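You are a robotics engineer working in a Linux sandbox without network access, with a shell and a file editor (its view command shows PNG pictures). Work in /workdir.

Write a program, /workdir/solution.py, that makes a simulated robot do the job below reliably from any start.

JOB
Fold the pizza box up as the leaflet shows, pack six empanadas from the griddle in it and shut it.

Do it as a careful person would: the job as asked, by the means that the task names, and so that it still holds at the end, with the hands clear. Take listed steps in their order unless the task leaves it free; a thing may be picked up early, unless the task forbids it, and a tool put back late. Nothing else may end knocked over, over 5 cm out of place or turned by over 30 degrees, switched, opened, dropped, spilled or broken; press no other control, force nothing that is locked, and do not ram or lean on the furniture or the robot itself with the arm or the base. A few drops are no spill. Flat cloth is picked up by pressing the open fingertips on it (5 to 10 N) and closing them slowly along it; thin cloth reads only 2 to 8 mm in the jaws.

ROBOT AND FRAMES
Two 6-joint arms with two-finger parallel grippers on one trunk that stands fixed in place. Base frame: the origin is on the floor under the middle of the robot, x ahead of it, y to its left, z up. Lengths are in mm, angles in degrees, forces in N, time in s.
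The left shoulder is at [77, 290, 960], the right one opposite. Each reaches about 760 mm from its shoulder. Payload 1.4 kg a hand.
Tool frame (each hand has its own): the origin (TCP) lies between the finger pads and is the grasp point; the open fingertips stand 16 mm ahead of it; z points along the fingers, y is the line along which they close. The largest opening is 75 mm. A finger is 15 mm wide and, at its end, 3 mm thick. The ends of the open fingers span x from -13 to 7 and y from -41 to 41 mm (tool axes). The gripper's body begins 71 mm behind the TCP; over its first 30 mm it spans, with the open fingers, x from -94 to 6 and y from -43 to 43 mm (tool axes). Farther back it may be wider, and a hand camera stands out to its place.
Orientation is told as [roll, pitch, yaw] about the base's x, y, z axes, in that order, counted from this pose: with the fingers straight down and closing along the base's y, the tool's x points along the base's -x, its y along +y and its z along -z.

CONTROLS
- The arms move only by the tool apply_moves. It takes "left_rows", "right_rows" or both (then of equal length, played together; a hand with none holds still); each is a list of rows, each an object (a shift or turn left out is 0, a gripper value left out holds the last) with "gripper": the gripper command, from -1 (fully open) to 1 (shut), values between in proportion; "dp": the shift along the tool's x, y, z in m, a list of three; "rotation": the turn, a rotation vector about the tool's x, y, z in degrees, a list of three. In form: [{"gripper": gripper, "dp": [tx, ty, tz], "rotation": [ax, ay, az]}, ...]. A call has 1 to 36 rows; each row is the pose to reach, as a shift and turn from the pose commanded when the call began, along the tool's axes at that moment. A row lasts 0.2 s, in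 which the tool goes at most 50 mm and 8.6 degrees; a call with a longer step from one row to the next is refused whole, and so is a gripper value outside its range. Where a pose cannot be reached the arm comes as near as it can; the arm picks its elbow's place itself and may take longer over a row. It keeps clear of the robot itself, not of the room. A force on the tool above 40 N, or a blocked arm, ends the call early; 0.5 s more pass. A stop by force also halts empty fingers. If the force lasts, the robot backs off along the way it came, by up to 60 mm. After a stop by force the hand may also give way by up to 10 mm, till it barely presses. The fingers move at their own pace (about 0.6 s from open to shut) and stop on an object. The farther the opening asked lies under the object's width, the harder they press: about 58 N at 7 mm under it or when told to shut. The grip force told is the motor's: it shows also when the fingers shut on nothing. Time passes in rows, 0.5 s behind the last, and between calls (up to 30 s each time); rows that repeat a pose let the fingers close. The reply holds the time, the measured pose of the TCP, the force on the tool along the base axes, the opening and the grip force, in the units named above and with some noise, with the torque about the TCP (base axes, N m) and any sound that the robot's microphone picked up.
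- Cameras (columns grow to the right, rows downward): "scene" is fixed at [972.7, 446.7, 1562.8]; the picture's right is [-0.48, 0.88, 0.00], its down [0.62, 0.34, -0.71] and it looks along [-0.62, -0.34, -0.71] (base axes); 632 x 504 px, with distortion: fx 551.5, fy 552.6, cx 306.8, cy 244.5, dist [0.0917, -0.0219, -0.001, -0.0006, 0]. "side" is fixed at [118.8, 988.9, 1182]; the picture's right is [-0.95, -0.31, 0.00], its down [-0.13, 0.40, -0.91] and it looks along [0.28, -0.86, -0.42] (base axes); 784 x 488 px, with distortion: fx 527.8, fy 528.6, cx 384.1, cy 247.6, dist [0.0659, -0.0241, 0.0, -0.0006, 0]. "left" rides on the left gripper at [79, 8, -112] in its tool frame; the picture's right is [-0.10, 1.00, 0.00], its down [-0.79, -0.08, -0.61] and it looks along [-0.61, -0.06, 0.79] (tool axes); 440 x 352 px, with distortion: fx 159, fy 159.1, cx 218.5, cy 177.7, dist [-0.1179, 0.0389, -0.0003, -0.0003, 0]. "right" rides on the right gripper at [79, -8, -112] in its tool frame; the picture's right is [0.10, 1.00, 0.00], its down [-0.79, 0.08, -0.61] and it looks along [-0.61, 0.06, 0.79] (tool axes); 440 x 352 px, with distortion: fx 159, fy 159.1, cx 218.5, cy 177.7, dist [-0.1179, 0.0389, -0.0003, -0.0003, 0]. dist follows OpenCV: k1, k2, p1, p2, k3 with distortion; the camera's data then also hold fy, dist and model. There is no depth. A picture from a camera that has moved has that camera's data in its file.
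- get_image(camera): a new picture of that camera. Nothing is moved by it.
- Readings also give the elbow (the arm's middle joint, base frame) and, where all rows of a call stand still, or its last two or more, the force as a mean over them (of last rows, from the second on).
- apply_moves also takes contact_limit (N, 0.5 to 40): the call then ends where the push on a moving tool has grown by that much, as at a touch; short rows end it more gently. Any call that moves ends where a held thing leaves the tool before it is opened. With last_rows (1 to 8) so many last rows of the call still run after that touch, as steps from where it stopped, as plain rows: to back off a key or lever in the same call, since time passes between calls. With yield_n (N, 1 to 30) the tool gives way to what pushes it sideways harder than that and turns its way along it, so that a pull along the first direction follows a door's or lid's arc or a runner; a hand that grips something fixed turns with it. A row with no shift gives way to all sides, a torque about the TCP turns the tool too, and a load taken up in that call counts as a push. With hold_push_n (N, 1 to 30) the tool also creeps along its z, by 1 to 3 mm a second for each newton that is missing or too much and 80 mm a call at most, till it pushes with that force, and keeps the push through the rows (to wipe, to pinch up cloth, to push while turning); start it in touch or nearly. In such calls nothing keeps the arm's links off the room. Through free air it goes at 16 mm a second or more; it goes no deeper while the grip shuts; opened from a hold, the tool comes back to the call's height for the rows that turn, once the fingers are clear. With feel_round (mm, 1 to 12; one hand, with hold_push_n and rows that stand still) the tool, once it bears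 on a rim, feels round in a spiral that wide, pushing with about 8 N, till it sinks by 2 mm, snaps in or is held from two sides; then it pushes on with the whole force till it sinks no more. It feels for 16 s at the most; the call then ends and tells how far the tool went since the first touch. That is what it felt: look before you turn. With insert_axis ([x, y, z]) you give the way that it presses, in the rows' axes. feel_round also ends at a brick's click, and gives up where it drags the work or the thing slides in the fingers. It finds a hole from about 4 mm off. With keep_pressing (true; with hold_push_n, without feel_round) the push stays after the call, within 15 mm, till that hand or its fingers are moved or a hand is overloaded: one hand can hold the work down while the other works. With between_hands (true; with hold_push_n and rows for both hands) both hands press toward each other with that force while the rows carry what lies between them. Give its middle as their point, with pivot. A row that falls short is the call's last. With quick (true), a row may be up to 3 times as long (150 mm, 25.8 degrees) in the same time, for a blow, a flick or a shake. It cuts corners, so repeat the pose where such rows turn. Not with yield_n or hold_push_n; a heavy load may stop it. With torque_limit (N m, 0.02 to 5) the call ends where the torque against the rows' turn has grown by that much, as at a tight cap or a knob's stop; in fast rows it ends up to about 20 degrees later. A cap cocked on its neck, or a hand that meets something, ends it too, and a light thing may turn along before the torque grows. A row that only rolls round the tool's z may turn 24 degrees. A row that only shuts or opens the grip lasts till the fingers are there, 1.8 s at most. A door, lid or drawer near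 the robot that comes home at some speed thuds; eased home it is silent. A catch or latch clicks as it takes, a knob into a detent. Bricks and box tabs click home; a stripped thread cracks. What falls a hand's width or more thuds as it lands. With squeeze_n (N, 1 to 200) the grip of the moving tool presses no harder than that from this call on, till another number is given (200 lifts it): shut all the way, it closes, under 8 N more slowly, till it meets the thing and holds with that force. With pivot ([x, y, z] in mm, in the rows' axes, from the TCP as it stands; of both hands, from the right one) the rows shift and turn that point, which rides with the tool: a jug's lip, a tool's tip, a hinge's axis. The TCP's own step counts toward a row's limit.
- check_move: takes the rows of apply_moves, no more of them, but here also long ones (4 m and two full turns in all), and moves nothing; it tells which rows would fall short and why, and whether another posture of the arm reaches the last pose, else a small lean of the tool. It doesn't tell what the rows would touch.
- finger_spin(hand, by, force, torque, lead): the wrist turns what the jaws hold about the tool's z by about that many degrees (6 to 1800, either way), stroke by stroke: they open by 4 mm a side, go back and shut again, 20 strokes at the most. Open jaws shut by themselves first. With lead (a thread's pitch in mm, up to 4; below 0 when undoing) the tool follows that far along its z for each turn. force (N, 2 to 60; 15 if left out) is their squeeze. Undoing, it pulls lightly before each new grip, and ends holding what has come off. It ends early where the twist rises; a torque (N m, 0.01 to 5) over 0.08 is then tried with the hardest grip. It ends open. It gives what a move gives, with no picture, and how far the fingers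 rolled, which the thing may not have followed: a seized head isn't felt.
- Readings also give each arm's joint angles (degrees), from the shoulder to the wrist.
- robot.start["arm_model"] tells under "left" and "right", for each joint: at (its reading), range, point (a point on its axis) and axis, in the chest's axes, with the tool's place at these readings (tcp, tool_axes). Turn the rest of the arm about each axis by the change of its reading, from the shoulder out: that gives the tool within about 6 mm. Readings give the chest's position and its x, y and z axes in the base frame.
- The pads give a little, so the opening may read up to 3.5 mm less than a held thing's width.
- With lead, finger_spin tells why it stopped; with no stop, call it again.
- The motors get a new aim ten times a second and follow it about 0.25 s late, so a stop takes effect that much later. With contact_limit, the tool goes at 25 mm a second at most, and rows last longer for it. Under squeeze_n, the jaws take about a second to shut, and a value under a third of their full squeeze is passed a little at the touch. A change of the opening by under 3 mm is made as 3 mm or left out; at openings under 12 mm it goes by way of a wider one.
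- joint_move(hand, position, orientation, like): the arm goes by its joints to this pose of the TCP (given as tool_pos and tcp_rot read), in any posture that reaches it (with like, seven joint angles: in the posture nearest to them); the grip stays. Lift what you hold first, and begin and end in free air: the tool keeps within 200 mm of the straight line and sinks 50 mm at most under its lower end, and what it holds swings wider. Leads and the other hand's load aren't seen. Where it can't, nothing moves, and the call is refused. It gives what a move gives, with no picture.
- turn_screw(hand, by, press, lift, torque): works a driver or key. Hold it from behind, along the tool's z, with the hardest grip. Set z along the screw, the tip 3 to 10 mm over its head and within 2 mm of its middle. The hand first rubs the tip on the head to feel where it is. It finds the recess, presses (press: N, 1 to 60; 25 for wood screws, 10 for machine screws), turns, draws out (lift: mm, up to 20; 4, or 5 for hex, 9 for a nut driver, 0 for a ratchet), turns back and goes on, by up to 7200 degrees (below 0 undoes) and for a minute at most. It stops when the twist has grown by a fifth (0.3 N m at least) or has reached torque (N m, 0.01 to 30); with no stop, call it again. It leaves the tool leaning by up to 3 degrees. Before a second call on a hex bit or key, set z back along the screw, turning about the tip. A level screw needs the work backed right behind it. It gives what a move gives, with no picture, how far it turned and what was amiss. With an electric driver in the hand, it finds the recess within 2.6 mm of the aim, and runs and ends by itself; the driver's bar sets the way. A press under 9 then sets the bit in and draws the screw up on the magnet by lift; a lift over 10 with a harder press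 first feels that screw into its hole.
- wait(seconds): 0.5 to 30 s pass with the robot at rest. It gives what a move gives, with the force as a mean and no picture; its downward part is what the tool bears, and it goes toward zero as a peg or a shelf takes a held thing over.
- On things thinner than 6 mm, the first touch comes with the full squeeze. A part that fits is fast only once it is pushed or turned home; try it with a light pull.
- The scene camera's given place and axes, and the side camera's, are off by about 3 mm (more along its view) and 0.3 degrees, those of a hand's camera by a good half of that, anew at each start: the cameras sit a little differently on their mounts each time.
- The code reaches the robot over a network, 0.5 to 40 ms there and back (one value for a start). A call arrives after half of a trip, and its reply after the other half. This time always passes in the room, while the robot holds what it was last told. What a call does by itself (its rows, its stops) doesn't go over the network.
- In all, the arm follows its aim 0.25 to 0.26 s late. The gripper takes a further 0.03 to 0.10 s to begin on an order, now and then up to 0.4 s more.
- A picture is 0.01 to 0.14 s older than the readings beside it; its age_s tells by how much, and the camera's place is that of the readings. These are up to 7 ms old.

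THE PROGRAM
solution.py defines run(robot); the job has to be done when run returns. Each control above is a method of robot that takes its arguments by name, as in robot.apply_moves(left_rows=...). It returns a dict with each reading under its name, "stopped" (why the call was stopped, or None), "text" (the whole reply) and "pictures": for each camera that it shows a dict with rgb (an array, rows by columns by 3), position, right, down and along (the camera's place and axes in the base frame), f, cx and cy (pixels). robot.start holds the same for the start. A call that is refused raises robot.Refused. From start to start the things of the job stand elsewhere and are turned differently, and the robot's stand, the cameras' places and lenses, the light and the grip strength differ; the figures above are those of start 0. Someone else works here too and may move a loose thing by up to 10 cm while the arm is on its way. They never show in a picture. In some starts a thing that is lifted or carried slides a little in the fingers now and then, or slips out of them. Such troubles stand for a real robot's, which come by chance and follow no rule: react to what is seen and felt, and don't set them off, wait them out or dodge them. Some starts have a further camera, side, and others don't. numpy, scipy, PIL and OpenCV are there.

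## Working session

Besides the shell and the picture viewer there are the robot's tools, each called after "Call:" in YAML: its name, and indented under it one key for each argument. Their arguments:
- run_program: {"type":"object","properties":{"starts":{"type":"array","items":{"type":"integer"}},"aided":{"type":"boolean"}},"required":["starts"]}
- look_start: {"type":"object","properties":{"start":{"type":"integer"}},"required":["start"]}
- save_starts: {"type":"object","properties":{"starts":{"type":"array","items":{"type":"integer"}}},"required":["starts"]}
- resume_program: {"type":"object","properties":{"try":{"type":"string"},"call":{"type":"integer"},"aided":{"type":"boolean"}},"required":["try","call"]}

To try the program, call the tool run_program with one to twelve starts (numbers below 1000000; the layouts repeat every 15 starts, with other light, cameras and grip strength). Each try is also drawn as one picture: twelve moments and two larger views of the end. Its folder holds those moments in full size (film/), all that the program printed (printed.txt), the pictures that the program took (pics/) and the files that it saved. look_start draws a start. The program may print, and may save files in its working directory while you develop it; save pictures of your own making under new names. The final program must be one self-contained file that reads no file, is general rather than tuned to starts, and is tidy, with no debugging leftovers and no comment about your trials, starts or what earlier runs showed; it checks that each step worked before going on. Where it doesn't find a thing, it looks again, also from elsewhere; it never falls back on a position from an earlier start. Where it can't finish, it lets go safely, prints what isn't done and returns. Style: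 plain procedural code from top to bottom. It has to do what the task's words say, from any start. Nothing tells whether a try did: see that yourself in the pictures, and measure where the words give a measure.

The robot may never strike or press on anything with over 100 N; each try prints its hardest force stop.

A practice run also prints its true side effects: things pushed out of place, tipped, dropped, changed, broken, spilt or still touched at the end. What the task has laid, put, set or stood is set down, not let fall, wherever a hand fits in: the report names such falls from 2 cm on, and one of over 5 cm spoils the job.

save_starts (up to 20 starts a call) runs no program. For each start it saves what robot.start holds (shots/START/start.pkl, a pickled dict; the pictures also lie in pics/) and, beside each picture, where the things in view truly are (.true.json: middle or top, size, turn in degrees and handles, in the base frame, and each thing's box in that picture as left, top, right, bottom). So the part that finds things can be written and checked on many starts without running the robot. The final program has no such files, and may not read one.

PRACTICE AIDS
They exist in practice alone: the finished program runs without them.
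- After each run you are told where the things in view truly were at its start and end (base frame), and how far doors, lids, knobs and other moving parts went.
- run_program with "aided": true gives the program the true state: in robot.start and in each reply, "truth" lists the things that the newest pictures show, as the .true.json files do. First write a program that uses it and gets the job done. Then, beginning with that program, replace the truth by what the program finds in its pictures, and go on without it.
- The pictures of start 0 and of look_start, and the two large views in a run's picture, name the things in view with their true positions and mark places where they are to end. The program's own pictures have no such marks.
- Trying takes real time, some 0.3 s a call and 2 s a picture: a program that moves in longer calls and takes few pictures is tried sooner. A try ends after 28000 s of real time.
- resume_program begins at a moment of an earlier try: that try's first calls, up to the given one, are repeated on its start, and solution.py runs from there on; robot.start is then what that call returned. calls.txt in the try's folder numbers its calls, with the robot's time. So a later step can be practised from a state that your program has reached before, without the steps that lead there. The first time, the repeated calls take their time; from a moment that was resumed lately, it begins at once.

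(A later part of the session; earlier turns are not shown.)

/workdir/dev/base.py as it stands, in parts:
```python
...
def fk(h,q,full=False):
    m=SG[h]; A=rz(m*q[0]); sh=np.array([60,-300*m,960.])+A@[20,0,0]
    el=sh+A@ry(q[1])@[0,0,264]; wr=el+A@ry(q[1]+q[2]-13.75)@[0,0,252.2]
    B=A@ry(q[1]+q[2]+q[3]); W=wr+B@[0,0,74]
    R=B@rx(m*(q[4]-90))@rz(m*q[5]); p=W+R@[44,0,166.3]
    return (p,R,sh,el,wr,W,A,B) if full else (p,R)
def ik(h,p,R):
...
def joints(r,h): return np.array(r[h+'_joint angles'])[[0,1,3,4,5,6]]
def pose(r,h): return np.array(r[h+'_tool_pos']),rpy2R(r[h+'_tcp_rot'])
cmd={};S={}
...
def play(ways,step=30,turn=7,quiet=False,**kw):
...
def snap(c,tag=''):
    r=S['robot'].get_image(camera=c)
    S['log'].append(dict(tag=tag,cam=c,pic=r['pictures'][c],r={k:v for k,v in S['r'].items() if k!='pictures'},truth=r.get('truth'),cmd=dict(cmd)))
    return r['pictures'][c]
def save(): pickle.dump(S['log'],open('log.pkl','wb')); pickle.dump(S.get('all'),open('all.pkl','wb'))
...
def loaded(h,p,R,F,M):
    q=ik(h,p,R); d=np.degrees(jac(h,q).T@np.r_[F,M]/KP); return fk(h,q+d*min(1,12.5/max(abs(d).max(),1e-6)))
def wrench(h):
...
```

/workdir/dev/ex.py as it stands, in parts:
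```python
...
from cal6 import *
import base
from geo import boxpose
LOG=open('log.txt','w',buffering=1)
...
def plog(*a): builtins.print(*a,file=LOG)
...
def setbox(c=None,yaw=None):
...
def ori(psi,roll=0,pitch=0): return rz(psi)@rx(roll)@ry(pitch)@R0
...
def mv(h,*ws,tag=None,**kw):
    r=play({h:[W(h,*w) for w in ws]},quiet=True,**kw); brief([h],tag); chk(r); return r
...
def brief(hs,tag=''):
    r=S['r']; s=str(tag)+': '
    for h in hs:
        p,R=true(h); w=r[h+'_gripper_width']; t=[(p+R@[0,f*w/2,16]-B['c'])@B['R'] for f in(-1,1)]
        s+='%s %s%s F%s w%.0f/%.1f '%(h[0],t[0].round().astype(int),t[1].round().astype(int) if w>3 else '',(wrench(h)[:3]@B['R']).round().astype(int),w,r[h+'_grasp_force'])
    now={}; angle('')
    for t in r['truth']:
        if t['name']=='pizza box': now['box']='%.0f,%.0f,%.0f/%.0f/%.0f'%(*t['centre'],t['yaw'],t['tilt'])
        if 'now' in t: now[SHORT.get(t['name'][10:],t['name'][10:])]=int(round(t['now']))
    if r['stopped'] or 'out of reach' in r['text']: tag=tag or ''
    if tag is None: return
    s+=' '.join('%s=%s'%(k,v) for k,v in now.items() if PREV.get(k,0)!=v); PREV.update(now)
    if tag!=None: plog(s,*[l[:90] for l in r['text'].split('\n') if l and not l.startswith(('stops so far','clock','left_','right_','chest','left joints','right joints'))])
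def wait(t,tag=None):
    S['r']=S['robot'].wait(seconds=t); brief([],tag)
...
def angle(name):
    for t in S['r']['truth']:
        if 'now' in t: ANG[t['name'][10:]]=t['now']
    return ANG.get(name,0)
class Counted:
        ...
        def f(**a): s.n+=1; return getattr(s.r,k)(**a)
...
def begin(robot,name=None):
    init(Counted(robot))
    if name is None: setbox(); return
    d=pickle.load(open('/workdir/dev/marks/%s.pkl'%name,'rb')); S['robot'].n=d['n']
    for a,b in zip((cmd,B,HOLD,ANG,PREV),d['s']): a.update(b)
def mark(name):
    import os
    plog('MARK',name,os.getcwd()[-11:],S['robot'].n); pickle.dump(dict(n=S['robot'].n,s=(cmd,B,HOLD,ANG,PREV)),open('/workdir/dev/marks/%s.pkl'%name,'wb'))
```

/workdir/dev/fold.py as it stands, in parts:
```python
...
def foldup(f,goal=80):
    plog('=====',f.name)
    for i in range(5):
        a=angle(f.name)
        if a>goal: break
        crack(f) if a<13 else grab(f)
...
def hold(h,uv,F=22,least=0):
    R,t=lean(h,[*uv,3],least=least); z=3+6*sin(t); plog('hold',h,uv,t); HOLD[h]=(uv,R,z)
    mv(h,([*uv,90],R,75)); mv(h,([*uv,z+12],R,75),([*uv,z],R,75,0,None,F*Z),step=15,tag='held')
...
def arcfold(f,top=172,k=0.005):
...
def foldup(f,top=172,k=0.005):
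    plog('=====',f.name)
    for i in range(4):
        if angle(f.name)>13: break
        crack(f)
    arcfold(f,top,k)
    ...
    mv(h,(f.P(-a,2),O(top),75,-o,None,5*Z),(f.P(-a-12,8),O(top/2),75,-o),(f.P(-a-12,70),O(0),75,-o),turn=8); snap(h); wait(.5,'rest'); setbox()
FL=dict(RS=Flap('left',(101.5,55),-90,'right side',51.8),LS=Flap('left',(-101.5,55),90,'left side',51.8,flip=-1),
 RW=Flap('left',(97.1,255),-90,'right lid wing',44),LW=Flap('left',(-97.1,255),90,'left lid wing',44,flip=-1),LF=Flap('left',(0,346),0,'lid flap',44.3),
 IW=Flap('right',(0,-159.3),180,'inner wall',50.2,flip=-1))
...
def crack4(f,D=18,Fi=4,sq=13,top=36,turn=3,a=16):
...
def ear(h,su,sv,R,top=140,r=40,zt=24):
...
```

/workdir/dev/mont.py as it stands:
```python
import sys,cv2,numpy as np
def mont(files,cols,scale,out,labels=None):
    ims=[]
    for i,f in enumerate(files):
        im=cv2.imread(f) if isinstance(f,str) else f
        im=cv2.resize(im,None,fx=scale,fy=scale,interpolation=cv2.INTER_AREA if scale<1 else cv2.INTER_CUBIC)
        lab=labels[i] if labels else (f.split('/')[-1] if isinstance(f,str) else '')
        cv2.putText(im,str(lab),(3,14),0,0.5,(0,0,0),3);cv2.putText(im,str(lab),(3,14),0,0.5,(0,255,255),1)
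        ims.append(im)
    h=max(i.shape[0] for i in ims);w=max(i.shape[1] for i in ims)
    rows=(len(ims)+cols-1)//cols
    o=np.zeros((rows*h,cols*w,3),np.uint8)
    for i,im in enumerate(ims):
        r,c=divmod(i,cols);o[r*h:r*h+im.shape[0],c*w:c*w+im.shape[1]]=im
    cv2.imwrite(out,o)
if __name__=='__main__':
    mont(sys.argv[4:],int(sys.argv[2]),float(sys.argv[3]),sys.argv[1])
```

```bash
cd /workdir/dev; cat > clear.py <<'E'
from base import *
import re
from scipy.optimize import least_squares
def segd(a,b,c,d):
    "distances between segment sets (...,3)"
    u,v,w=b-a,d-c,a-c; A,Bq,C,D,E=[(x*y).sum(-1) for x,y in((u,u),(u,v),(v,v),(u,w),(v,w))]
    s=np.clip((Bq*E-C*D)/(A*C-Bq*Bq+1e-6),0,1); t=np.clip((Bq*s+E)/(C+1e-9),0,1); s=np.clip((Bq*t-D)/(A+1e-9),0,1)
    return np.linalg.norm(w+s[...,None]*u-t[...,None]*v,axis=-1)
def frames(h,p,R):
    p,R,sh,el,wr,W,A,Bm=fk(h,ik(h,p,R),True); return np.c_[p,R,el,wr,W,Bm].T
X0=np.array([40,45,45, -44,-166,-44,-70,45, -30,-60,0,0,25, -44,-112,79,-112,20, 0,0,60,40.])
def caps(F,x):
    p,ex,ey,ez,el,wr,W,bx,by,bz=[F[...,i,:] for i in range(10)]; T=lambda a,b:p+a*ex+b*ez
    a=np.stack([el,wr,T(x[3],x[4]),T(x[8],x[9]),T(x[13],x[14]),W+x[18]*bx],-2)
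    b=np.stack([wr,W,T(x[5],x[6]),T(x[10],x[11]),T(x[15],x[16]),W+x[19]*bz-x[20]*bx],-2)
    return a,b,np.array([x[0],x[1],x[7],x[12],x[17],x[21]])
def gap(FL,FR,x,arg=False):
    a,b,r=caps(FL,x); c,d,_=caps(FR,x)
    D=segd(a[...,:,None,:],b[...,:,None,:],c[...,None,:,:],d[...,None,:,:])-r[:,None]-r
    D=D.reshape(*D.shape[:-2],-1); return D.argmin(-1) if arg else D.min(-1)
def shelf(F,x,y):
    a,b,r=caps(F,x); P=a[...,None,:]+np.linspace(0,1,7)[:,None]*(b-a)[...,None,:]
    d=np.stack([P[...,0]-y[0],P[...,2]-y[1],y[2]-P[...,2],abs(P[...,1])-y[3]],-1)
    return (np.linalg.norm(np.maximum(d,0),axis=-1)-r[:,None]).min((-1,-2))
if __name__=='__main__':
    O=pickle.load(open('../runs/035_start6/chk.pkl','rb')); A=[];N=[];Sh=[];SN=[]
    for W,t in O:
        m=[(int(k),w) for k,w in re.findall(r'\(row (\d+): ([^;]*);',t)]
        k,w=min(m) if m else (32,'')
        if k==1: continue
        mid=lambda h:frames(h,(W[h][k-2][0]+W[h][min(k-1,30)][0])/2,W[h][0][1])
        if len(W)==2: (A if 'other arm' in w else N).append([mid('left'),mid('right')])
        else: (Sh if 'body' in w else SN).append(mid('left'))
    A,N,Sh,SN=map(np.array,(A,N,Sh,SN)); print(len(A),len(N),len(Sh),len(SN))
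    def res(z):
        x,y=z[:-4],z[-4:]
        return np.r_[gap(A[:,0],A[:,1],x),np.minimum(gap(N[:,0],N[:,1],x),0),shelf(Sh,x,y),np.minimum(shelf(SN,x,y),0),(x-X0)*.05,(y-[150,890,840,400])*.03]
    best=None; rng=np.random.default_rng(0)
    for i in range(6):
        o=least_squares(res,np.r_[X0,150,890,840,400]+rng.normal(0,12,26)*(i>0),loss='soft_l1',f_scale=3,max_nfev=60)
        if best is None or o.cost<best.cost: best=o
    z=best.x; x=z[:-4]; print(z.round()); print(np.percentile(gap(A[:,0],A[:,1],x),[2,16,50,84,98]),np.percentile(shelf(Sh,x,z[-4:]),[2,16,50,84,98]))
    print(np.bincount(gap(A[:,0],A[:,1],x,True),minlength=36).reshape(6,6)); np.save('clear.npy',z)
E
time python3 clear.py
```

```text
80 159 137 23
[-103.    2.   47. -101. -216. -111. -313.    6. -136.  -68.  136.   43.    0. -204.  -92.  185. -152.    1.   -1.   11.  167.    5.  236.  891.  794.  487.]
[-8.7 -0.7  3.  12.8 26.1] [-3.1 -1.1 -0.4 -0.4 -0.4]
[[ 0  0  0  0  0  0]
 [ 0  0  0  0  0  2]
 [ 0  0  0  0  0  2]
 [ 0  0  0 10  1  0]
 [ 0  2  0  2 14  7]
 [ 0  3  2  0  1 34]]
real	0m35.465s
user	0m54.689s
sys	0m0.324s
```

```bash
cd /workdir/dev; cat > t.py <<'E'
from clear import *
import collections
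O=pickle.load(open('../runs/035_start6/chk.pkl','rb'))
print(collections.Counter(re.sub(r'[\d.]+','N',re.sub(r'row [\d, ]+\(','row (',t))[:150] for W,t in O).most_common(9))
n=0
for W,t in O[:260]:
    m=[(int(k),w) for k,w in re.findall(r'\(row (\d+): ([^;]*);',t)]
    k,w=min(m) if m else (31,'')
    if 'other' not in w and n>12: continue
    F=[frames(h,*W[h][k-1]) for h in('left','right')]
    print(k,w[-9:],'%.0f'%gap(*F,X0),divmod(int(gap(*F,X0,True)),6),end=' | '); n+=1
    if n>70: break
print()
for W,t in O[260:300]:
    m=[(int(k),w) for k,w in re.findall(r'\(row (\d+): ([^;]*);',t)]
    if not m: continue
    k,w=min(m); F=frames('left',*W['left'][k-1]); R=W['left'][k-1][1]
    print(w[-5:],F[0].round(),'cam',(F[0]+R@[79,8,-112]).round(),'W',F[6].round(),'wr',F[5].round())
E
python3 t.py
```

```text
[('every row is in reach', 164), ("left hand would fall short: row (row N: the arm would meet the robot's body; short by N mm and N degrees; no clear posture reaches the last pose from ", 138), ('left hand would fall short: row (row N: the arm would meet the other arm; short by N mm and N degrees; another posture of the arm reaches the last pos', 63), ('right hand would fall short: row (row N: the arm would meet the other arm; short by N mm and N degrees; another posture of the arm reaches the last po', 19), ("right hand would fall short: row (row N: the arm would meet the robot's body; short by N mm and N degrees; no clear posture reaches the last pose from", 18), ("right hand would fall short: row (row N: the arm can't take that pose from this posture; short by N mm and N degrees; no clear posture reaches the las", 6), ('right hand would fall short: row (row N: joint N at its end (N is at the shoulder); short by N mm and N degrees; no clear posture reaches the last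 pos', 5), ('left hand would fall short: row (row N: joint N at its end (N is at the shoulder); short by N mm and N degrees; no clear posture reaches the last pose', 3), ('right hand would fall short: row (row N: the arm would meet the other arm; short by N mm and N degrees; no clear posture reaches the last pose from he', 1)]
29 other arm 16 (2, 5) | 31  37 (2, 4) | 31  -70 (2, 2) | 9 other arm 2 (4, 5) | 1 ot's body 179 (4, 2) | 17 other arm -10 (2, 5) | 31  -76 (2, 5) | 31  -65 (0, 1) | 19 other arm -28 (2, 4) | 31  -16 (4, 2) | 31  -4 (2, 5) | 1 ot's body 169 (2, 5) | 31  -5 (4, 5) | 23 other arm 13 (2, 2) | 27 other arm -43 (2, 4) | 23 other arm 3 (5, 5) | 19 other arm -17 (5, 5) | 20 other arm -17 (5, 5) | 7 other arm 11 (5, 1) | 18 other arm -23 (2, 5) | 16 other arm -9 (5, 5) | 20 other arm -14 (1, 5) | 18 other arm -12 (2, 5) | 21 other arm -11 (5, 5) | 28 other arm -47 (4, 2) | 29 other arm -24 (2, 2) | 19 other arm -10 (1, 5) | 19 other arm -14 (1, 5) | 26 other arm -2 (5, 5) | 31 other arm -22 (4, 4) | 31 other arm -36 (4, 2) | 25 other arm -22 (4, 2) | 24 other arm -10 (2, 2) | 19 other arm -4 (5, 5) | 16 other arm 1 (1, 5) | 21 other arm -2 (2, 4) | 15 other arm -7 (1, 5) | 18 other arm 1 (5, 5) | 29 other arm -27 (3, 2) | 16 other arm -9 (5, 5) | 18 other arm -12 (5, 5) | 17 other arm -5 (1, 5) | 15 other arm -4 (5, 5) | 29 other arm -7 (5, 5) | 19 other arm -5 (4, 4) | 20 other arm -50 (4, 2) | 22 other arm -22 (4, 5) | 10 other arm -13 (5, 5) | 26 other arm -21 (1, 4) | 23 other arm -9 (2, 2) | 25 other arm -7 (5, 1) | 16 other arm -17 (2, 5) | 17 other arm -13 (4, 5) | 15 other arm -2 (5, 5) | 12 other arm -6 (5, 5) | 30 other arm -37 (4, 4) | 12 other arm -12 (5, 1) | 21 other arm -11 (5, 5) | 25 other arm -17 (5, 5) | 10 other arm -7 (1, 5) | 25 other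 arm -21 (4, 4) | 31 other arm -3 (5, 2) | 30 other arm -9 (2, 5) | 24 other arm -48 (2, 4) | 24 other arm -29 (4, 2) | 28 other arm -19 (4, 4) | 21 other arm -17 (5, 5) | 11 other arm -1 (5, 5) | 29 other arm -44 (2, 3) | 14 other arm -10 (5, 5) | 31 other arm -24 (4, 2) | 
 body [254. 187. 802.] cam [304. 233. 921.] W [239. 121. 960.] wr [ 246.  114. 1033.]
 body [218.  92. 758.] cam [225. 187. 857.] W [225.  73. 929.] wr [ 220.   79. 1002.]
 body [170.  46. 767.] cam [ 98.  52. 884.] W [225.  51. 930.] wr [ 225.   50. 1004.]
 body [212. 382. 807.] cam [113. 370. 901.] W [191. 464. 957.] wr [ 193.  467. 1031.]
 body [218. 158. 797.] cam [206.  93. 917.] W [237. 218. 957.] wr [ 239.  217. 1031.]
 body [206. 102. 851.] cam [134.  62. 960.] W [ 191.  175. 1005.] wr [ 174.  191. 1076.]
 body [308. 412. 788.] cam [183. 423. 842.] W [258. 481. 937.] wr [ 247.  471. 1009.]
 body [200. 376. 762.] cam [146. 362. 887.] W [220. 250. 877.] wr [231. 246. 950.]
 body [314. 136. 819.] cam [185. 131. 865.] W [254. 100. 976.] wr [ 237.  117. 1046.]
 body [206.  10. 821.] cam [176.  83. 933.] W [230. -27. 987.] wr [ 230.  -27. 1061.]
 body [236.  70. 812.] cam [205. 113. 939.] W [211. -20. 956.] wr [ 217.  -33. 1029.]
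 body [218. 252. 795.] cam [224. 317. 916.] W [239. 189. 954.] wr [ 247.  184. 1027.]
 body [170. 312. 806.] cam [131. 244. 918.] W [262. 213. 912.] wr [301. 196. 973.]
 body [218. 157. 778.] cam [287. 263. 831.] W [262. 190. 941.] wr [ 270.  185. 1015.]
 body [296. 505. 782.] cam [179. 440. 810.] W [236. 446. 932.] wr [197. 414. 985.]
 body [212. 316. 822.] cam [211. 400. 931.] W [229. 279. 989.] wr [ 233.  279. 1063.]
 body [218. 151. 783.] cam [213. 227. 897.] W [233. 104. 947.] wr [ 235.  102. 1021.]
 body [212.  66. 839.] cam [267.  90. 962.] W [222. -36. 977.] wr [ 235.  -63. 1045.]
 body [260. 212. 755.] cam [175. 174. 856.] W [281. 220. 926.] wr [ 275.  222. 1000.]
 body [188. 159. 771.] cam [ 94. 155. 870.] W [207. 170. 941.] wr [ 201.  175. 1015.]
 body [188. 270. 843.] cam [190. 356. 951.] W [309. 295. 962.] wr [ 350.  295. 1024.]
 body [176. 112. 819.] cam [ 77. 112. 914.] W [188.  97. 989.] wr [ 186.   99. 1063.]
 body [194. 273. 837.] cam [207. 312. 968.] W [316. 236. 952.] wr [ 357.  225. 1013.]
 body [206.  31. 832.] cam [128.  33. 945.] W [221. 127. 974.] wr [ 202.  147. 1043.]
 body [248. 220. 757.] cam [171. 181. 863.] W [251. 273. 921.] wr [238. 275. 993.]
 body [206. 212. 828.] cam [170. 141. 939.] W [234. 246. 994.] wr [ 238.  245. 1068.]
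 body [230. 344. 826.] cam [133. 420. 887.] W [176. 345. 989.] wr [ 148.  334. 1057.]
 body [248.  70. 774.] cam [244. 107. 906.] W [206. -22. 913.] wr [213. -36. 985.]
 body [206. 334. 786.] cam [117. 333. 891.] W [231. 295. 952.] wr [ 223.  295. 1026.]
 body [284.  63. 816.] cam [180. -17. 858.] W [248.   1. 973.] wr [ 258.  -14. 1045.]
 body [212.  41. 852.] cam [169.  68. 979.] W [188. -65. 985.] wr [ 196.  -88. 1055.]
 body [194.  82. 775.] cam [108.  76. 881.] W [212.   3. 926.] wr [221. -16. 997.]
 body [188. 497. 776.] cam [149. 562. 890.] W [215. 457. 941.] wr [ 215.  456. 1015.]
 body [218. 337. 781.] cam [234. 431. 879.] W [235. 317. 951.] wr [ 243.  318. 1024.]
 body [278.  97. 775.] cam [236. 182. 874.] W [161.  73. 898.] wr [148. 101. 966.]
 body [242. 313. 817.] cam [208. 381. 931.] W [185. 254. 968.] wr [ 165.  261. 1038.]
 body [170. 308. 783.] cam [118. 363. 898.] W [248. 348. 932.] wr [ 268.  353. 1003.]
```

```bash
cd /workdir/dev; sed -i "s/(x-X0)\*.05,(y-\[150,890,840,400\])\*.03/(x-X0)*.25,(y-[150,890,840,400])*.05/; s/loss='soft_l1',f_scale=3/loss='cauchy',f_scale=6/; s/range(6):/range(3):/; s/rng.normal(0,12,26)/rng.normal(0,5,26)/" clear.py; python3 clear.py
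```

```text
80 159 137 23
[  -3.    2.   45.  -78. -163.  -55.  -60.    0.  -27.  -84.  -23.   23.    0.  -49. -140.  155. -118.    0.   -7.    7.  158.    5.  226.  936.  809.  463.]
[-9.8 -0.4  5.3 26.1 69.8] [-5.4 -0.5 -0.5 -0.3  0.1]
[[ 0  0  0  0  0  0]
 [ 0  0  0  0  0  5]
 [ 0  0  0  0  3  3]
 [ 0  0  1  1  0  0]
 [ 0  1  2  1 10  5]
 [ 0  6  0  0  1 41]]
```

```bash
cd /workdir/dev; cat > clear.py <<'E'
from base import *
import re
from scipy.optimize import least_squares
HP=np.array([[-80,30,-75],[-80,-30,-75],[-5,30,-80],[-5,-30,-80],[-44,0,-120],[-44,0,-166],[79,0,-112],[30,0,-130],[-10,0,-10],[-35,0,-45.]]); HI_=[0,0,0,0,1,1,2,3,4,4]
def balls(h,p,R):
    p,R,sh,el,wr,W,A,Bm=fk(h,ik(h,p,R),True)
    return np.r_[p+HP@R.T,[W+70*Bm[:,0],W+35*Bm[:,0],wr],[wr+(el-wr)*s for s in(.2,.4,.6,.8,1)]]
KIND=np.array(HI_+[5,5,6]+[7]*5)
RAD=np.array([25,45,25,12,25,40,45,40.])
def gap(a,b,r=RAD): r=r[KIND]; return (np.linalg.norm(a[...,:,None,:]-b[...,None,:,:],axis=-1)-r[:,None]-r).min((-1,-2))
def shelf(P,r=RAD,y=(155,855,790)):
    d=np.stack([P[...,0]-y[0],P[...,2]-y[1],y[2]-P[...,2],abs(P[...,1])-440],-1)
    return (np.linalg.norm(np.maximum(d,0),axis=-1)+np.minimum(d.max(-1),0)-r[KIND]).min(-1)
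if __name__=='__main__':
    O=pickle.load(open('../runs/035_start6/chk.pkl','rb')); A=[];Sh=[];SN=[]
    for W,t in O:
        m=[(int(k),w) for k,w in re.findall(r'\(row (\d+): ([^;]*);',t)]
        k,w=min(m) if m else (32,'')
        if k==1: continue
        mid=lambda h:balls(h,(W[h][k-2][0]+W[h][min(k-1,30)][0])/2,W[h][0][1])
        if len(W)==2:
            if 'other arm' in w: A.append([mid('left'),mid('right')])
        else: (Sh if 'body' in w else SN).append(mid('left'))
    A,Sh,SN=map(np.array,(A,Sh,SN))
    res=lambda z: np.r_[gap(A[:,0],A[:,1],z[:8]),shelf(Sh,z[:8],z[8:]),np.minimum(shelf(SN,z[:8],z[8:]),0),(z-np.r_[RAD,155,855,790])*.1]
    z=least_squares(res,np.r_[RAD,155,855,790],loss='soft_l1',f_scale=4).x
    print(z.round(),np.percentile(gap(A[:,0],A[:,1],z[:8]),[2,16,50,84,98]),np.percentile(shelf(Sh,z[:8],z[8:]),[2,16,50,84,98]))
E
python3 clear.py
```

```text
[ 20.  34.   8.  12.  16. -18.  70.  22. 175. 879. 790.] [-26.4 -13.8   0.2  15.   46. ] [-16.2  -7.8   0.    8.3  18.5]
```

```bash
cd /workdir; sed -i "s/(101.5,55)/(101.5,80)/; s/(-101.5,55)/(-101.5,80)/" dev/fold.py; cat > solution.py <<'E'
import sys; sys.path.insert(0,'/workdir/dev')
from fold import *
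def run(robot):
    begin(robot); h='left'
    try:
        mv(h,([60,110,110],ori(-90),75))
        hold('right',(0,-78),least=24)
        foldup(FL['RS']); mark('rs')
        foldup(FL['LS']); mark('sides')
        ear(h,1,1,ori(0)); ear(h,-1,1,ori(0)); mark('be')
    except Far: pass
    save()
E
```

```text
(no output)
```

Call:
run_program:
  starts: [6]
  aided: true

```text
start 6: the program ran to its end; ended at 19 s after 7 calls; force stops 0; side effects: wj box is still touched; wj box front is still touched; picture: runs/036_start6/film.png
truly, at the start (base frame, mm): pizza box middle [408.0, 156.0, 741.0], turned 8.0 degrees; empanada middle [358.0, -203.0, 757.0], turned -6.0 degrees; pizza box inside top [408.0, 158.0, 743.0], turned 8.0 degrees; empanada middle [460.0, -205.0, 757.0], turned 5.0 degrees; empanada middle [359.0, -125.0, 757.0], turned 3.0 degrees; empanada middle [563.0, -207.0, 757.0], turned -3.0 degrees; empanada middle [462.0, -127.0, 757.0], turned -4.0 degrees; empanada middle [565.0, -129.0, 757.0], turned 4.0 degrees; pizza box left side middle [283.0, 138.0, 741.0], turned to 0.0 degrees (shut 90.0, open 0.0); pizza box left front ear middle [301.0, 12.0, 741.0], turned to -0.0 degrees (shut 90.0, open 0.0); pizza box front wall middle [427.0, 30.0, 741.0], turned to -0.0 degrees (shut 90.0, open 0.0); pizza box wall top middle [431.0, 2.0, 741.0], turned to -0.0 degrees (shut 90.0, open 0.0); pizza box inner wall middle [435.0, -27.0, 741.0], turned to 0.0 degrees (shut 90.0, open 0.0); pizza box left back ear middle [265.0, 263.0, 741.0], turned to 0.0 degrees (shut 90.0, open 0.0); pizza box back wall middle [390.0, 282.0, 741.0], turned to -0.0 degrees (shut 90.0, open 0.0); griddle middle [461.0, -168.0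, 745.0], turned -91.0 degrees
truly, at the end (base frame, mm): pizza box middle [407.0, 156.0, 741.0], turned 9.0 degrees; empanada middle [358.0, -203.0, 757.0], turned -6.0 degrees; pizza box inside top [406.0, 157.0, 743.0], turned 9.0 degrees; empanada middle [460.0, -205.0, 757.0], turned 5.0 degrees; empanada middle [359.0, -125.0, 757.0], turned 3.0 degrees; empanada middle [563.0, -207.0, 757.0], turned -3.0 degrees; empanada middle [462.0, -127.0, 757.0], turned -4.0 degrees; empanada middle [565.0, -129.0, 757.0], turned 4.0 degrees; pizza box front wall middle [426.0, 30.0, 741.0], turned to -0.0 degrees (shut 90.0, open 0.0); pizza box right back ear middle [511.0, 301.0, 749.0], turned to 0.0 degrees (shut 90.0, open 0.0); pizza box wall top middle [431.0, 2.0, 741.0], turned to 0.0 degrees (shut 90.0, open 0.0); pizza box right side middle [531.0, 175.0, 749.0], turned to 16.7 degrees (shut 90.0, open 0.0); pizza box inner wall middle [435.0, -26.0, 742.0], turned to 0.0 degrees (shut 90.0, open 0.0); pizza box left front ear middle [301.0, 10.0, 742.0], turned to 0.0 degrees (shut 90.0, open 0.0); pizza box back wall middle [387.0, 282.0, 741.0], turned to -0.0 degrees (shut 90.0, open 0.0); pizza box right front ear middle [551.0, 49.0, 749.0], turned to 0.0 degrees (shut 90.0, open 0.0)
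truly, parts that move: pizza box left side turns from 90 (shut) to 0 (open) degrees: 0 at the start, 0 to 0 on the way, 0 at the end; pizza box left front ear turns from 90 (shut) to 0 (open) degrees: -0 at the start, -0 to -0 on the way, 0 at the end; pizza box front wall turns from 90 (shut) to 0 (open) degrees: -0 at the start, -0 to -0 on the way, -0 at the end; pizza box wall top turns from 90 (shut) to 0 (open) degrees: -0 at the start, -0 to -0 on the way, 0 at the end; pizza box inner wall turns from 90 (shut) to 0 (open) degrees: 0 at the start, 0 to 0 on the way, 0 at the end; pizza box left back ear turns from 90 (shut) to 0 (open) degrees: 0 at the start, 0 to 0 on the way, 0 at the end; pizza box back wall turns from 90 (shut) to 0 (open) degrees: -0 at the start, -0 to -0 on the way, -0 at the end; pizza box right back ear turns from 90 (shut) to 0 (open) degrees: 0 at the start, 0 to 0 on the way, 0 at the end
```

```bash
cd /workdir; ./lg 60 170
```

```text
/workdir/runs/036_start6/
hold right (0, -78) 24
held: r [  10 -120    2][-36 -61   2] F[  5   5 -24] w75/0.1 box=408,156,741/8/0
===== right side
--- crack4 right side 18 4 13 42 3 16
land: l [82 78  2][156  78  -2] F[ 5 -1 -6] w75/0.0 
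close: l [81 77  0][148  77  -3] F[ -5   0 -20] w67/16.5 
crack: l [102  79   5][139  80  29] F[0 0 0] w44/0.1 box=407,156,741/9/0 RS=17 stopped in row 14 (left hand): the arm was blocked (hand on something outside); the comman
```

```bash
cd /workdir; sed -i "s/min(1,12.5/min(1,11/" dev/base.py; cat >> dev/fold.py <<'E'
def recover(h,g=-1):
    p,R=cmd[h]; play({h:[(p,R,g),(p,R,g),(p+[0,0,70],R,g)]},quiet=True); cmd[h]=pose(S['r'],h); snap(h); wait(.5,'recovered'); setbox()
def foldup(f,top=140,k=0.005):
    plog('=====',f.name)
    for i in range(4):
        if angle(f.name)>11.5: break
        try: crack4(f,top=42 if angle(f.name)<6 else 48)
        except Far: recover(f.h)
    arcfold(f,top,k)
E
```

```text
(no output)
```

Call:
run_program:
  starts: [6]
  aided: true

```text
start 6: the program ran to its end; ended at 59 s after 41 calls; force stops 0; side effects: none; picture: runs/037_start6/film.png
truly, at the start (base frame, mm): pizza box middle [408.0, 156.0, 741.0], turned 8.0 degrees; empanada middle [358.0, -203.0, 757.0], turned -6.0 degrees; pizza box inside top [408.0, 158.0, 743.0], turned 8.0 degrees; empanada middle [460.0, -205.0, 757.0], turned 5.0 degrees; empanada middle [359.0, -125.0, 757.0], turned 3.0 degrees; empanada middle [563.0, -207.0, 757.0], turned -3.0 degrees; empanada middle [462.0, -127.0, 757.0], turned -4.0 degrees; empanada middle [565.0, -129.0, 757.0], turned 4.0 degrees; pizza box left side middle [283.0, 138.0, 741.0], turned to 0.0 degrees (shut 90.0, open 0.0); pizza box left front ear middle [301.0, 12.0, 741.0], turned to -0.0 degrees (shut 90.0, open 0.0); pizza box front wall middle [427.0, 30.0, 741.0], turned to -0.0 degrees (shut 90.0, open 0.0); pizza box wall top middle [431.0, 2.0, 741.0], turned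 to -0.0 degrees (shut 90.0, open 0.0); pizza box inner wall middle [435.0, -27.0, 741.0], turned to 0.0 degrees (shut 90.0, open 0.0); pizza box left back ear middle [265.0, 263.0, 741.0], turned to 0.0 degrees (shut 90.0, open 0.0); pizza box back wall middle [390.0, 282.0, 741.0], turned to -0.0 degrees (shut 90.0, open 0.0); griddle middle [461.0, -168.0, 745.0], turned -91.0 degrees
truly, at the end (base frame, mm): pizza box middle [431.0, 153.0, 742.0], turned 11.0 degrees; empanada middle [358.0, -203.0, 757.0], turned -6.0 degrees; pizza box inside top [431.0, 155.0, 743.0], turned 11.0 degrees; empanada middle [460.0, -205.0, 757.0], turned 5.0 degrees; empanada middle [359.0, -125.0, 757.0], turned 3.0 degrees; empanada middle [563.0, -207.0, 757.0], turned -3.0 degrees; empanada middle [462.0, -127.0, 757.0], turned -4.0 degrees; empanada middle [565.0, -129.0, 757.0], turned 4.0 degrees; pizza box left side middle [306.0, 129.0, 742.0], turned to 0.0 degrees (shut 90.0, open 0.0); pizza box front wall middle [455.0, 29.0, 742.0], turned to 0.0 degrees (shut 90.0, open 0.0); pizza box left back ear middle [282.0, 254.0, 742.0], turned to 0.0 degrees (shut 90.0, open 0.0); pizza box wall top middle [461.0, 0.0, 742.0], turned to 0.0 degrees (shut 90.0, open 0.0); pizza box left front ear middle [331.0, 4.0, 742.0], turned to 0.0 degrees (shut 90.0, open 0.0); pizza box inner wall middle [466.0, -28.0, 742.0], turned to 0.0 degrees (shut 90.0, open 0.0); pizza box back wall middle [407.0, 278.0, 741.0], turned to -0.0 degrees (shut 90.0, open 0.0); pizza box right front ear middle [579.0, 52.0, 748.0], turned to -0.0 degrees (shut 90.0, open 0.0)
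truly, parts that move: pizza box left side turns from 90 (shut) to 0 (open) degrees: 0 at the start, 0 to 0 on the way, 0 at the end; pizza box left front ear turns from 90 (shut) to 0 (open) degrees: -0 at the start, -0 to -0 on the way, 0 at the end; pizza box front wall turns from 90 (shut) to 0 (open) degrees: -0 at the start, -0 to -0 on the way, 0 at the end; pizza box wall top turns from 90 (shut) to 0 (open) degrees: -0 at the start, -0 to -0 on the way, 0 at the end; pizza box inner wall turns from 90 (shut) to 0 (open) degrees: 0 at the start, 0 to 0 on the way, 0 at the end; pizza box left back ear turns from 90 (shut) to 0 (open) degrees: 0 at the start, 0 to 0 on the way, 0 at the end; pizza box back wall turns from 90 (shut) to 0 (open) degrees: -0 at the start, -0 to -0 on the way, -0 at the end; pizza box right back ear turns from 90 (shut) to 0 (open) degrees: 0 at the start, 0 to 0 on the way, 0 at the end
```

```bash
cd /workdir; ./lg 60 170
```

```text
/workdir/runs/037_start6/
hold right (0, -78) 24
held: r [   9 -118    2][-38 -59   2] F[  6   5 -24] w75/0.1 box=408,156,741/8/0
===== right side
--- crack4 right side 18 4 13 42 3 16
land: l [82 79  2][157  79  -2] F[12 -4 -6] w75/0.1 
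close: l [81 76  0][149  76  -3] F[  7  -4 -21] w68/17.3 box=409,156,741/8/0
crack: l [102  77   6][120  77  17] F[0 0 0] w21/0.0 box=408,156,741/8/0 RS=16 stopped in row 14 (left hand): the arm was blocked (hand on something outside); the comman
recovered: box=408,156,742/9/0
--- arc right side 16.1 10.36489904106317
in: l [94 67 25][169  66  27] F[-19   9  -9] w75/0.0 
a: l [49 76 40][124  76  34] F[-19   7  -6] w75/0.1 box=394,155,742/9/0 RS=15
b: l [21 78 45][95 79 41] F[-14   3  -5] w75/0.1 
c: l [-6 82 37][68 86 30] F[-14   1  -5] w74/0.0 box=394,155,741/9/0
d: l [-10  81  35][64 86 28] F[-26   4  -9] w74/0.1 box=393,154,742/8/0
e: l [-12  80  30][61 85 24] F[-17   0 -11] w74/0.1 box=393,152,742/8/0
rest: box=396,152,742/9/0
MARK rs /037_start6 21
===== left side
--- crack4 left side 18 4 13 42 3 16
land: l [-155   67    7][-80  67  10] F[  4  -5 -17] w75/0.0 
close: l [-142   46    1][-79  45   3] F[  4  -4 -14] w63/0.3 box=409,152,742/10/0
crack: l [-127   38    2][-87  37   3] F[0 0 0] w40/1.1 box=425,152,741/11/0 left hand out of reach, approached as far as the arm can: row 1 (row 1: the arm would meet
recovered: box=431,153,742/11/0
--- crack4 left side 18 4 13 42 3 16
None: l [-177   48   13][-102   44   15] F[0 0 0] w75/0.1  left hand out of reach, approached as far as the arm can: row 1 (row 1: the arm would meet
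recovered: 
--- crack4 left side 18 4 13 42 3 16
None: l [-176   48   13][-102   44   15] F[0 0 0] w75/0.1  left hand out of reach, approached as far as the arm can: row 1 (row 1: the arm would meet
recovered: 
--- crack4 left side 18 4 13 42 3 16
None: l [-176   48   13][-102   44   15] F[0 0 0] w75/0.1  left hand out of reach, approached as far as the arm can: row 1 (row 1: the arm would meet
recovered: 
--- arc left side 0.0 -4.0
None: l [-176   48   13][-102   44   15] F[0 0 0] w75/0.1  left hand out of reach, approached as far as the arm can: row 1 (row 1: the arm would meet
```

```bash
cd /workdir/dev; cat > t.py <<'E'
from base import *
A=pickle.load(open('../runs/037_start6/all.pkl','rb'))
for c,r in A[4:11]:
    h='left'; p,R=pose(r,h); print(r['clock'],'cmd',c[h][0],ik(h,*c[h]),'meas',p,joints(r,h),r['stopped'],[l[:150] for l in r['text'].split('\n') if 'hand' in l and 'stopped' not in l])
E
python3 t.py; grep -n "meet" ../runs/037_start6/log.txt | head -2 | cut -c100-300;  grep -n "meet" ../runs/029_start6/log.txt | head -2 | cut -c80-300
```

```text
13.0 cmd [512.8 251.9 739.7] [ 10.8  65.7  59.3  61.6  88.6 -70.7] meas [517.2 253.  757.6] [ 10.8  63.5  59.2  62.6  89.5 -70.5] None []
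14.2 cmd [467.4 242.8 693.7] [ 11.5  69.   65.4  59.4  84.6 -69.5] meas [513.  249.7 756.1] [ 11.2  62.   62.5  60.3  89.1 -69.8] None []
19.8 cmd [502.5 248.9 761.7] [ 16.6  39.7 113.    1.1 103.1 -67.2] meas [502.5 248.9 761.7] [ 16.6  39.7 113.1   1.1 103.1 -67.2] stopped in row 14 (left hand): the arm was blocked (hand on something outside); the commanded pose is now the measured one []
21.7 cmd [502.5 248.9 831.7] [ 16.6  29.4 110.1  14.4 103.1 -67.2] meas [488.8 256.  812.4] [ 16.4  31.4 110.9  15.7 103.8 -67.3] None []
24.1 cmd [518.5 255.6 827.1] [ 11.   55.4  58.5  68.9  90.8 -69.9] meas [524.  246.5 844.9] [ 11.4  54.1  56.4  70.5  89.2 -70.3] None []
25.5 cmd [518.5 255.4 761.1] [ 11.   60.5  64.1  58.1  90.8 -69.9] meas [528.1 243.6 782.7] [ 11.6  58.8  61.8  60.   89.3 -70.2] None []
28.8 cmd [473.8 253.1 782.4] [ 12.1  54.2  72.1  62.3  89.9 -68.1] meas [484.2 246.5 794.4] [ 12.   53.4  70.   63.1  88.4 -68.8] None []
ach, approached as far as the arm can: row 1 (row 1: the arm would meet
 far as the arm can: row 1 (row 1: the arm would meet
 as far as the arm can: row 1 (row 1: the arm would meet
```

```bash
cd /workdir; ls runs/037_start6/film runs/037_start6/pics; python3 dev/mont.py dev/out/a.png 3 0.8 $(ls runs/037_start6/film/* | sed -n '3,8p')
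```

```text
runs/037_start6/film:
00_0s.png
01_6s.png
02_13s.png
03_20s.png
04_25s.png
05_31s.png
06_31s.png
07_38s.png
08_43s.png
09_49s.png
10_55s.png
11_59s.png

runs/037_start6/pics:
000_left.json
000_left.png
000_right.json
000_right.png
000_scene.json
000_scene.png
000_side.json
000_side.png
012_left.json
012_left.png
023_left.json
023_left.png
026_left.json
026_left.png
034_left.json
034_left.png
039_left.json
039_left.png
043_left.json
043_left.png
048_left.json
048_left.png
```

View /workdir/dev/out/a.png

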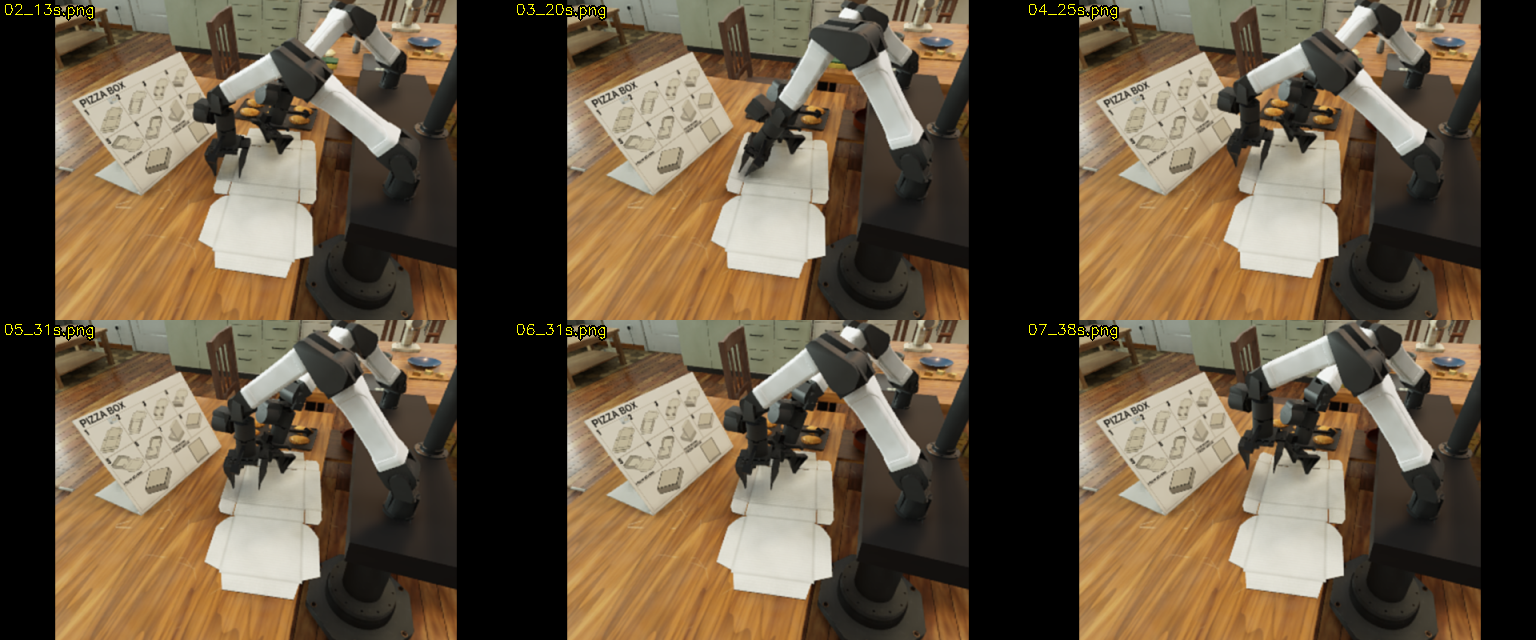

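```bash
cd /workdir/dev; cat > t.py <<'E'
from clear import *
A=pickle.load(open('../runs/037_start6/all.pkl','rb'))
for c,r in A[4:10]:
    print(r['clock'],r['left_wrist_force'],r['left_torque'],r['right_tool_pos'],r['right_tcp_rot'],r['right_wrist_force'],'gap %.0f'%gap(balls('left',*pose(r,'left')),balls('right',*pose(r,'right'))))
L=pickle.load(open('../runs/037_start6/log.pkl','rb'))
print(L[0]['pic']['position'], pose(A[7][1],'left')[0]+pose(A[7][1],'left')[1]@[79,8,-112])
E
python3 t.py; sed -n 5,12p ../runs/037_start6/calls.txt
```

```text
13.0 [0.4, -0.3, 4.5] [0.04, -0.18, -0.01] [403.6, 68.4, 758.6] [0.9, -21.6, 48.0] [-1.1, -2.3, 23.0] gap 52
14.2 [-1.0, 1.1, 19.9] [-0.1, 0.36, 0.01] [403.4, 68.4, 758.4] [0.9, -21.5, 48.0] [-0.5, -2.1, 24.1] gap 48
19.8 [3.3, -1.1, -2.2] [0.01, -0.08, 0.06] [407.7, 71.5, 763.9] [1.0, -22.6, 48.0] [-0.4, 0.1, 2.1] gap 9
21.7 [0.7, 0.7, -11.2] [0.46, -0.36, 0.11] [406.5, 77.1, 767.4] [2.1, -23.5, 48.1] [-1.2, -0.1, 4.3] gap -3
24.1 [0.3, -1.0, -0.5] [0.04, -0.09, 0.0] [410.5, 77.4, 773.7] [1.6, -24.2, 47.7] [0.4, 0.3, 2.6] gap 50
25.5 [-8.7, 1.2, 1.4] [0.06, 0.06, 0.01] [410.0, 77.4, 773.4] [1.6, -24.1, 47.7] [0.6, -0.1, 3.2] gap 39
[435.2 320.5 922. ] [436.  320.7 921.4]
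5 13.0 s apply_moves
6 14.2 s apply_moves
7 19.8 s apply_moves
8 21.7 s apply_moves
9 21.7 s get_image
10 22.8 s wait
11 24.1 s apply_moves
12 25.5 s apply_moves
```

```bash
cd /workdir
sed -i "s/crack4(f,top=42 if angle(f.name)<6 else 48)/crack4(f,top=36)/; s/if angle(f.name)>11.5: break/if angle(f.name)>9: break/" dev/fold.py
python3 - <<'E'
s=open('/workdir/dev/ex.py').read()
s=s.replace("    now={}; angle('')\n","    g=clear.gap(*[clear.balls(h,*pose(r,h)) for h in('left','right')])\n    if g<40: s+='GAP%.0f '%g\n    now={}; angle('')\n").replace("import base\n","import base,clear\n").replace("l[:90]","l.replace('approached as far as the arm can','')[:130]")
open('/workdir/dev/ex.py','w').write(s)
E
sed -i "s/hold('right',(0,-78),least=24)/hold('right',(0,-145),least=15)/" solution.py
```

```text
(no output)
```

Call:
run_program:
  starts: [6]
  aided: true

```text
start 6: the program ran to its end; ended at 80 s after 49 calls; force stops 1, the hardest at 40 N; side effects: wj box front is still touched; wj box inner is still touched; wj box left back ear is still touched; picture: runs/038_start6/film.png
truly, at the start (base frame, mm): pizza box middle [408.0, 156.0, 741.0], turned 8.0 degrees; empanada middle [358.0, -203.0, 757.0], turned -6.0 degrees; pizza box inside top [408.0, 158.0, 743.0], turned 8.0 degrees; empanada middle [460.0, -205.0, 757.0], turned 5.0 degrees; empanada middle [359.0, -125.0, 757.0], turned 3.0 degrees; empanada middle [563.0, -207.0, 757.0], turned -3.0 degrees; empanada middle [462.0, -127.0, 757.0], turned -4.0 degrees; empanada middle [565.0, -129.0, 757.0], turned 4.0 degrees; pizza box left side middle [283.0, 138.0, 741.0], turned to 0.0 degrees (shut 90.0, open 0.0); pizza box left front ear middle [301.0, 12.0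, 741.0], turned to -0.0 degrees (shut 90.0, open 0.0); pizza box front wall middle [427.0, 30.0, 741.0], turned to -0.0 degrees (shut 90.0, open 0.0); pizza box wall top middle [431.0, 2.0, 741.0], turned to -0.0 degrees (shut 90.0, open 0.0); pizza box inner wall middle [435.0, -27.0, 741.0], turned to 0.0 degrees (shut 90.0, open 0.0); pizza box left back ear middle [265.0, 263.0, 741.0], turned to 0.0 degrees (shut 90.0, open 0.0); pizza box back wall middle [390.0, 282.0, 741.0], turned to -0.0 degrees (shut 90.0, open 0.0); griddle middle [461.0, -168.0, 745.0], turned -91.0 degrees
truly, at the end (base frame, mm): pizza box middle [405.0, 159.0, 742.0], turned 9.0 degrees; empanada middle [358.0, -203.0, 757.0], turned -6.0 degrees; pizza box inside top [405.0, 160.0, 743.0], turned 9.0 degrees; empanada middle [460.0, -205.0, 757.0], turned 5.0 degrees; empanada middle [359.0, -125.0, 757.0], turned 3.0 degrees; empanada middle [563.0, -207.0, 757.0], turned -3.0 degrees; empanada middle [462.0, -127.0, 757.0], turned -4.0 degrees; empanada middle [565.0, -129.0, 757.0], turned 4.0 degrees; pizza box wall top middle [429.0, 4.0, 741.0], turned to 0.0 degrees (shut 90.0, open 0.0); pizza box left back ear middle [260.0, 264.0, 742.0], turned to -0.1 degrees (shut 90.0, open 0.0); pizza box front wall middle [425.0, 33.0, 741.0], turned to -0.0 degrees (shut 90.0, open 0.0); pizza box inner wall middle [433.0, -24.0, 741.0], turned to -0.0 degrees (shut 90.0, open 0.0); pizza box left lid wing middle [251.0, 390.0, 741.0], turned to -0.0 degrees (shut 90.0, open 0.0); pizza box right front ear middle [532.0, 49.0, 766.0], turned to -1.0 degrees (shut 90.0, open 0.0); pizza box left front ear middle [299.0, 13.0, 742.0], turned to 1.3 degrees (shut 90.0, open 0.0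); pizza box back wall middle [386.0, 284.0, 741.0], turned to -0.0 degrees (shut 90.0, open 0.0)
truly, parts that move: pizza box left side turns from 90 (shut) to 0 (open) degrees: 0 at the start, 0 to 24.5 on the way, 11.9 at the end; pizza box left front ear turns from 90 (shut) to 0 (open) degrees: -0 at the start, -0 to 2.7 on the way, 1.3 at the end; pizza box front wall turns from 90 (shut) to 0 (open) degrees: -0 at the start, -0 to 2.9 on the way, -0 at the end; pizza box wall top turns from 90 (shut) to 0 (open) degrees: -0 at the start, -0 to -0 on the way, 0 at the end; pizza box inner wall turns from 90 (shut) to 0 (open) degrees: 0 at the start, 0 to 0 on the way, -0 at the end; pizza box left back ear turns from 90 (shut) to 0 (open) degrees: 0 at the start, -0.1 to 0 on the way, -0.1 at the end; pizza box back wall turns from 90 (shut) to 0 (open) degrees: -0 at the start, -2.6 to 0.1 on the way, -0 at the end; pizza box right back ear turns from 90 (shut) to 0 (open) degrees: 0 at the start, -3.4 to 130.4 on the way, 64.5 at the end
```

```bash
cd /workdir; ./lg 60 200
```

```text
/workdir/runs/038_start6/
hold right (0, -145) 15
held: r [  10 -183    3][ -30 -120    3] F[  4   3 -23] w75/0.1 box=408,156,742/8/0
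===== right side
--- crack4 right side 18 4 13 36 3 16
land: l [81 78  2][156  78  -2] F[ 9 -2 -6] w75/0.1 
close: l [79 77  0][148  77  -3] F[ -1  -1 -20] w69/16.5 box=409,156,741/8/0
crack: l [76 79 -2][134  79  24] F[ -4  -1 -19] w64/8.3 box=408,156,741/8/0 RS=37
rest: RS=14
--- arc right side 13.6 8.180361458714161
in: l [87 79 10][162  79  11] F[13 -4 -2] w75/0.0 
a: l [68 81 23][143  81  23] F[-7  1  2] w75/0.2 box=407,156,747/9/3 FW=3 RS=26 LFE=3 BW=-2 RFE=1
b: l [45 86 35][120  87  38] F[-8 -2  1] w75/0.5 box=399,157,747/11/3 RS=47 BW=-3 RFE=0
c: l [ 6 86 37][81 87 34] F[-7 -2 -5] w75/0.3 box=398,157,741/11/0 FW=0 BW=0 RS=95 LFE=1
d: l [-15  85  29][60 86 23] F[-6  0 -6] w75/0.5 RBE=-1 RS=136 RFE=-1
e: l [-16  85  27][59 86 22] F[-8  0 -9] w75/0.5 RBE=-3 RS=137 RFE=-4
rest: box=398,157,742/11/0 RBE=-1 RS=74 RFE=-1
MARK rs /038_start6 21
===== left side
--- crack4 left side 18 4 13 36 3 16
land: l [-163   78    0][-89  78   2] F[ 2 -1 -6] w75/0.0 box=398,157,741/11/0
close: l [-154   78   -2][-89  78   1] F[  7  -1 -20] w65/15.9 
crack: l [-126   78   18][-91  78   2] F[  2  -1 -11] w38/0.1 box=399,157,741/11/0 LS=12
rest: 
--- arc left side 11.6 6.41583631536097
in: l [-162   79    8][-87  79   8] F[ 2 -1 -5] w75/0.0 
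a: l [-142   80   22][-67  80  24] F[ 7 -3  3] w75/0.5 box=403,158,745/9/2 FW=2 LS=24 BW=-2
b: l [-83  70  40][-8 69 48] F[ 5 -2 -2] w75/0.1 box=405,159,742/9/0 FW=0 BW=0 LS=12
c: l [-34  62  37][39 61 53] F[ 4  0 -1] w75/0.1 GAP35 
d: l [-25  64  27][48 63 43] F[ 4 -2  0] w75/0.1 GAP33 box=405,159,741/9/0
e: l [-25  64  20][49 64 34] F[ 3 -1  0] w75/0.1 GAP33 
rest: 
MARK sides /038_start6 39
===== right back ear 73.8
in: l [134 138  23] F[10 -1 -1] w0/41.4 
half: l [ 78 124  31] F[ 5 -2  2] w0/41.3 box=405,159,743/9/1 RBE=55 FW=1 BW=-1 RS=88
top: l [78 89 37] F[14 -7  1] w0/41.7 box=405,159,744/9/1 RBE=130 RS=80
rest: box=405,159,742/9/0 FW=0 RBE=64 BW=0 RS=74
===== left back ear 11.9
in: l [-133  139    3] F[0 0 0] w0/41.1  left hand out of reach, : row 3 (row 3: the arm would meet the robot's body; short by 17.0 mm and 0.0 degrees) stopped in row 3 (right hand): the force on the 
```

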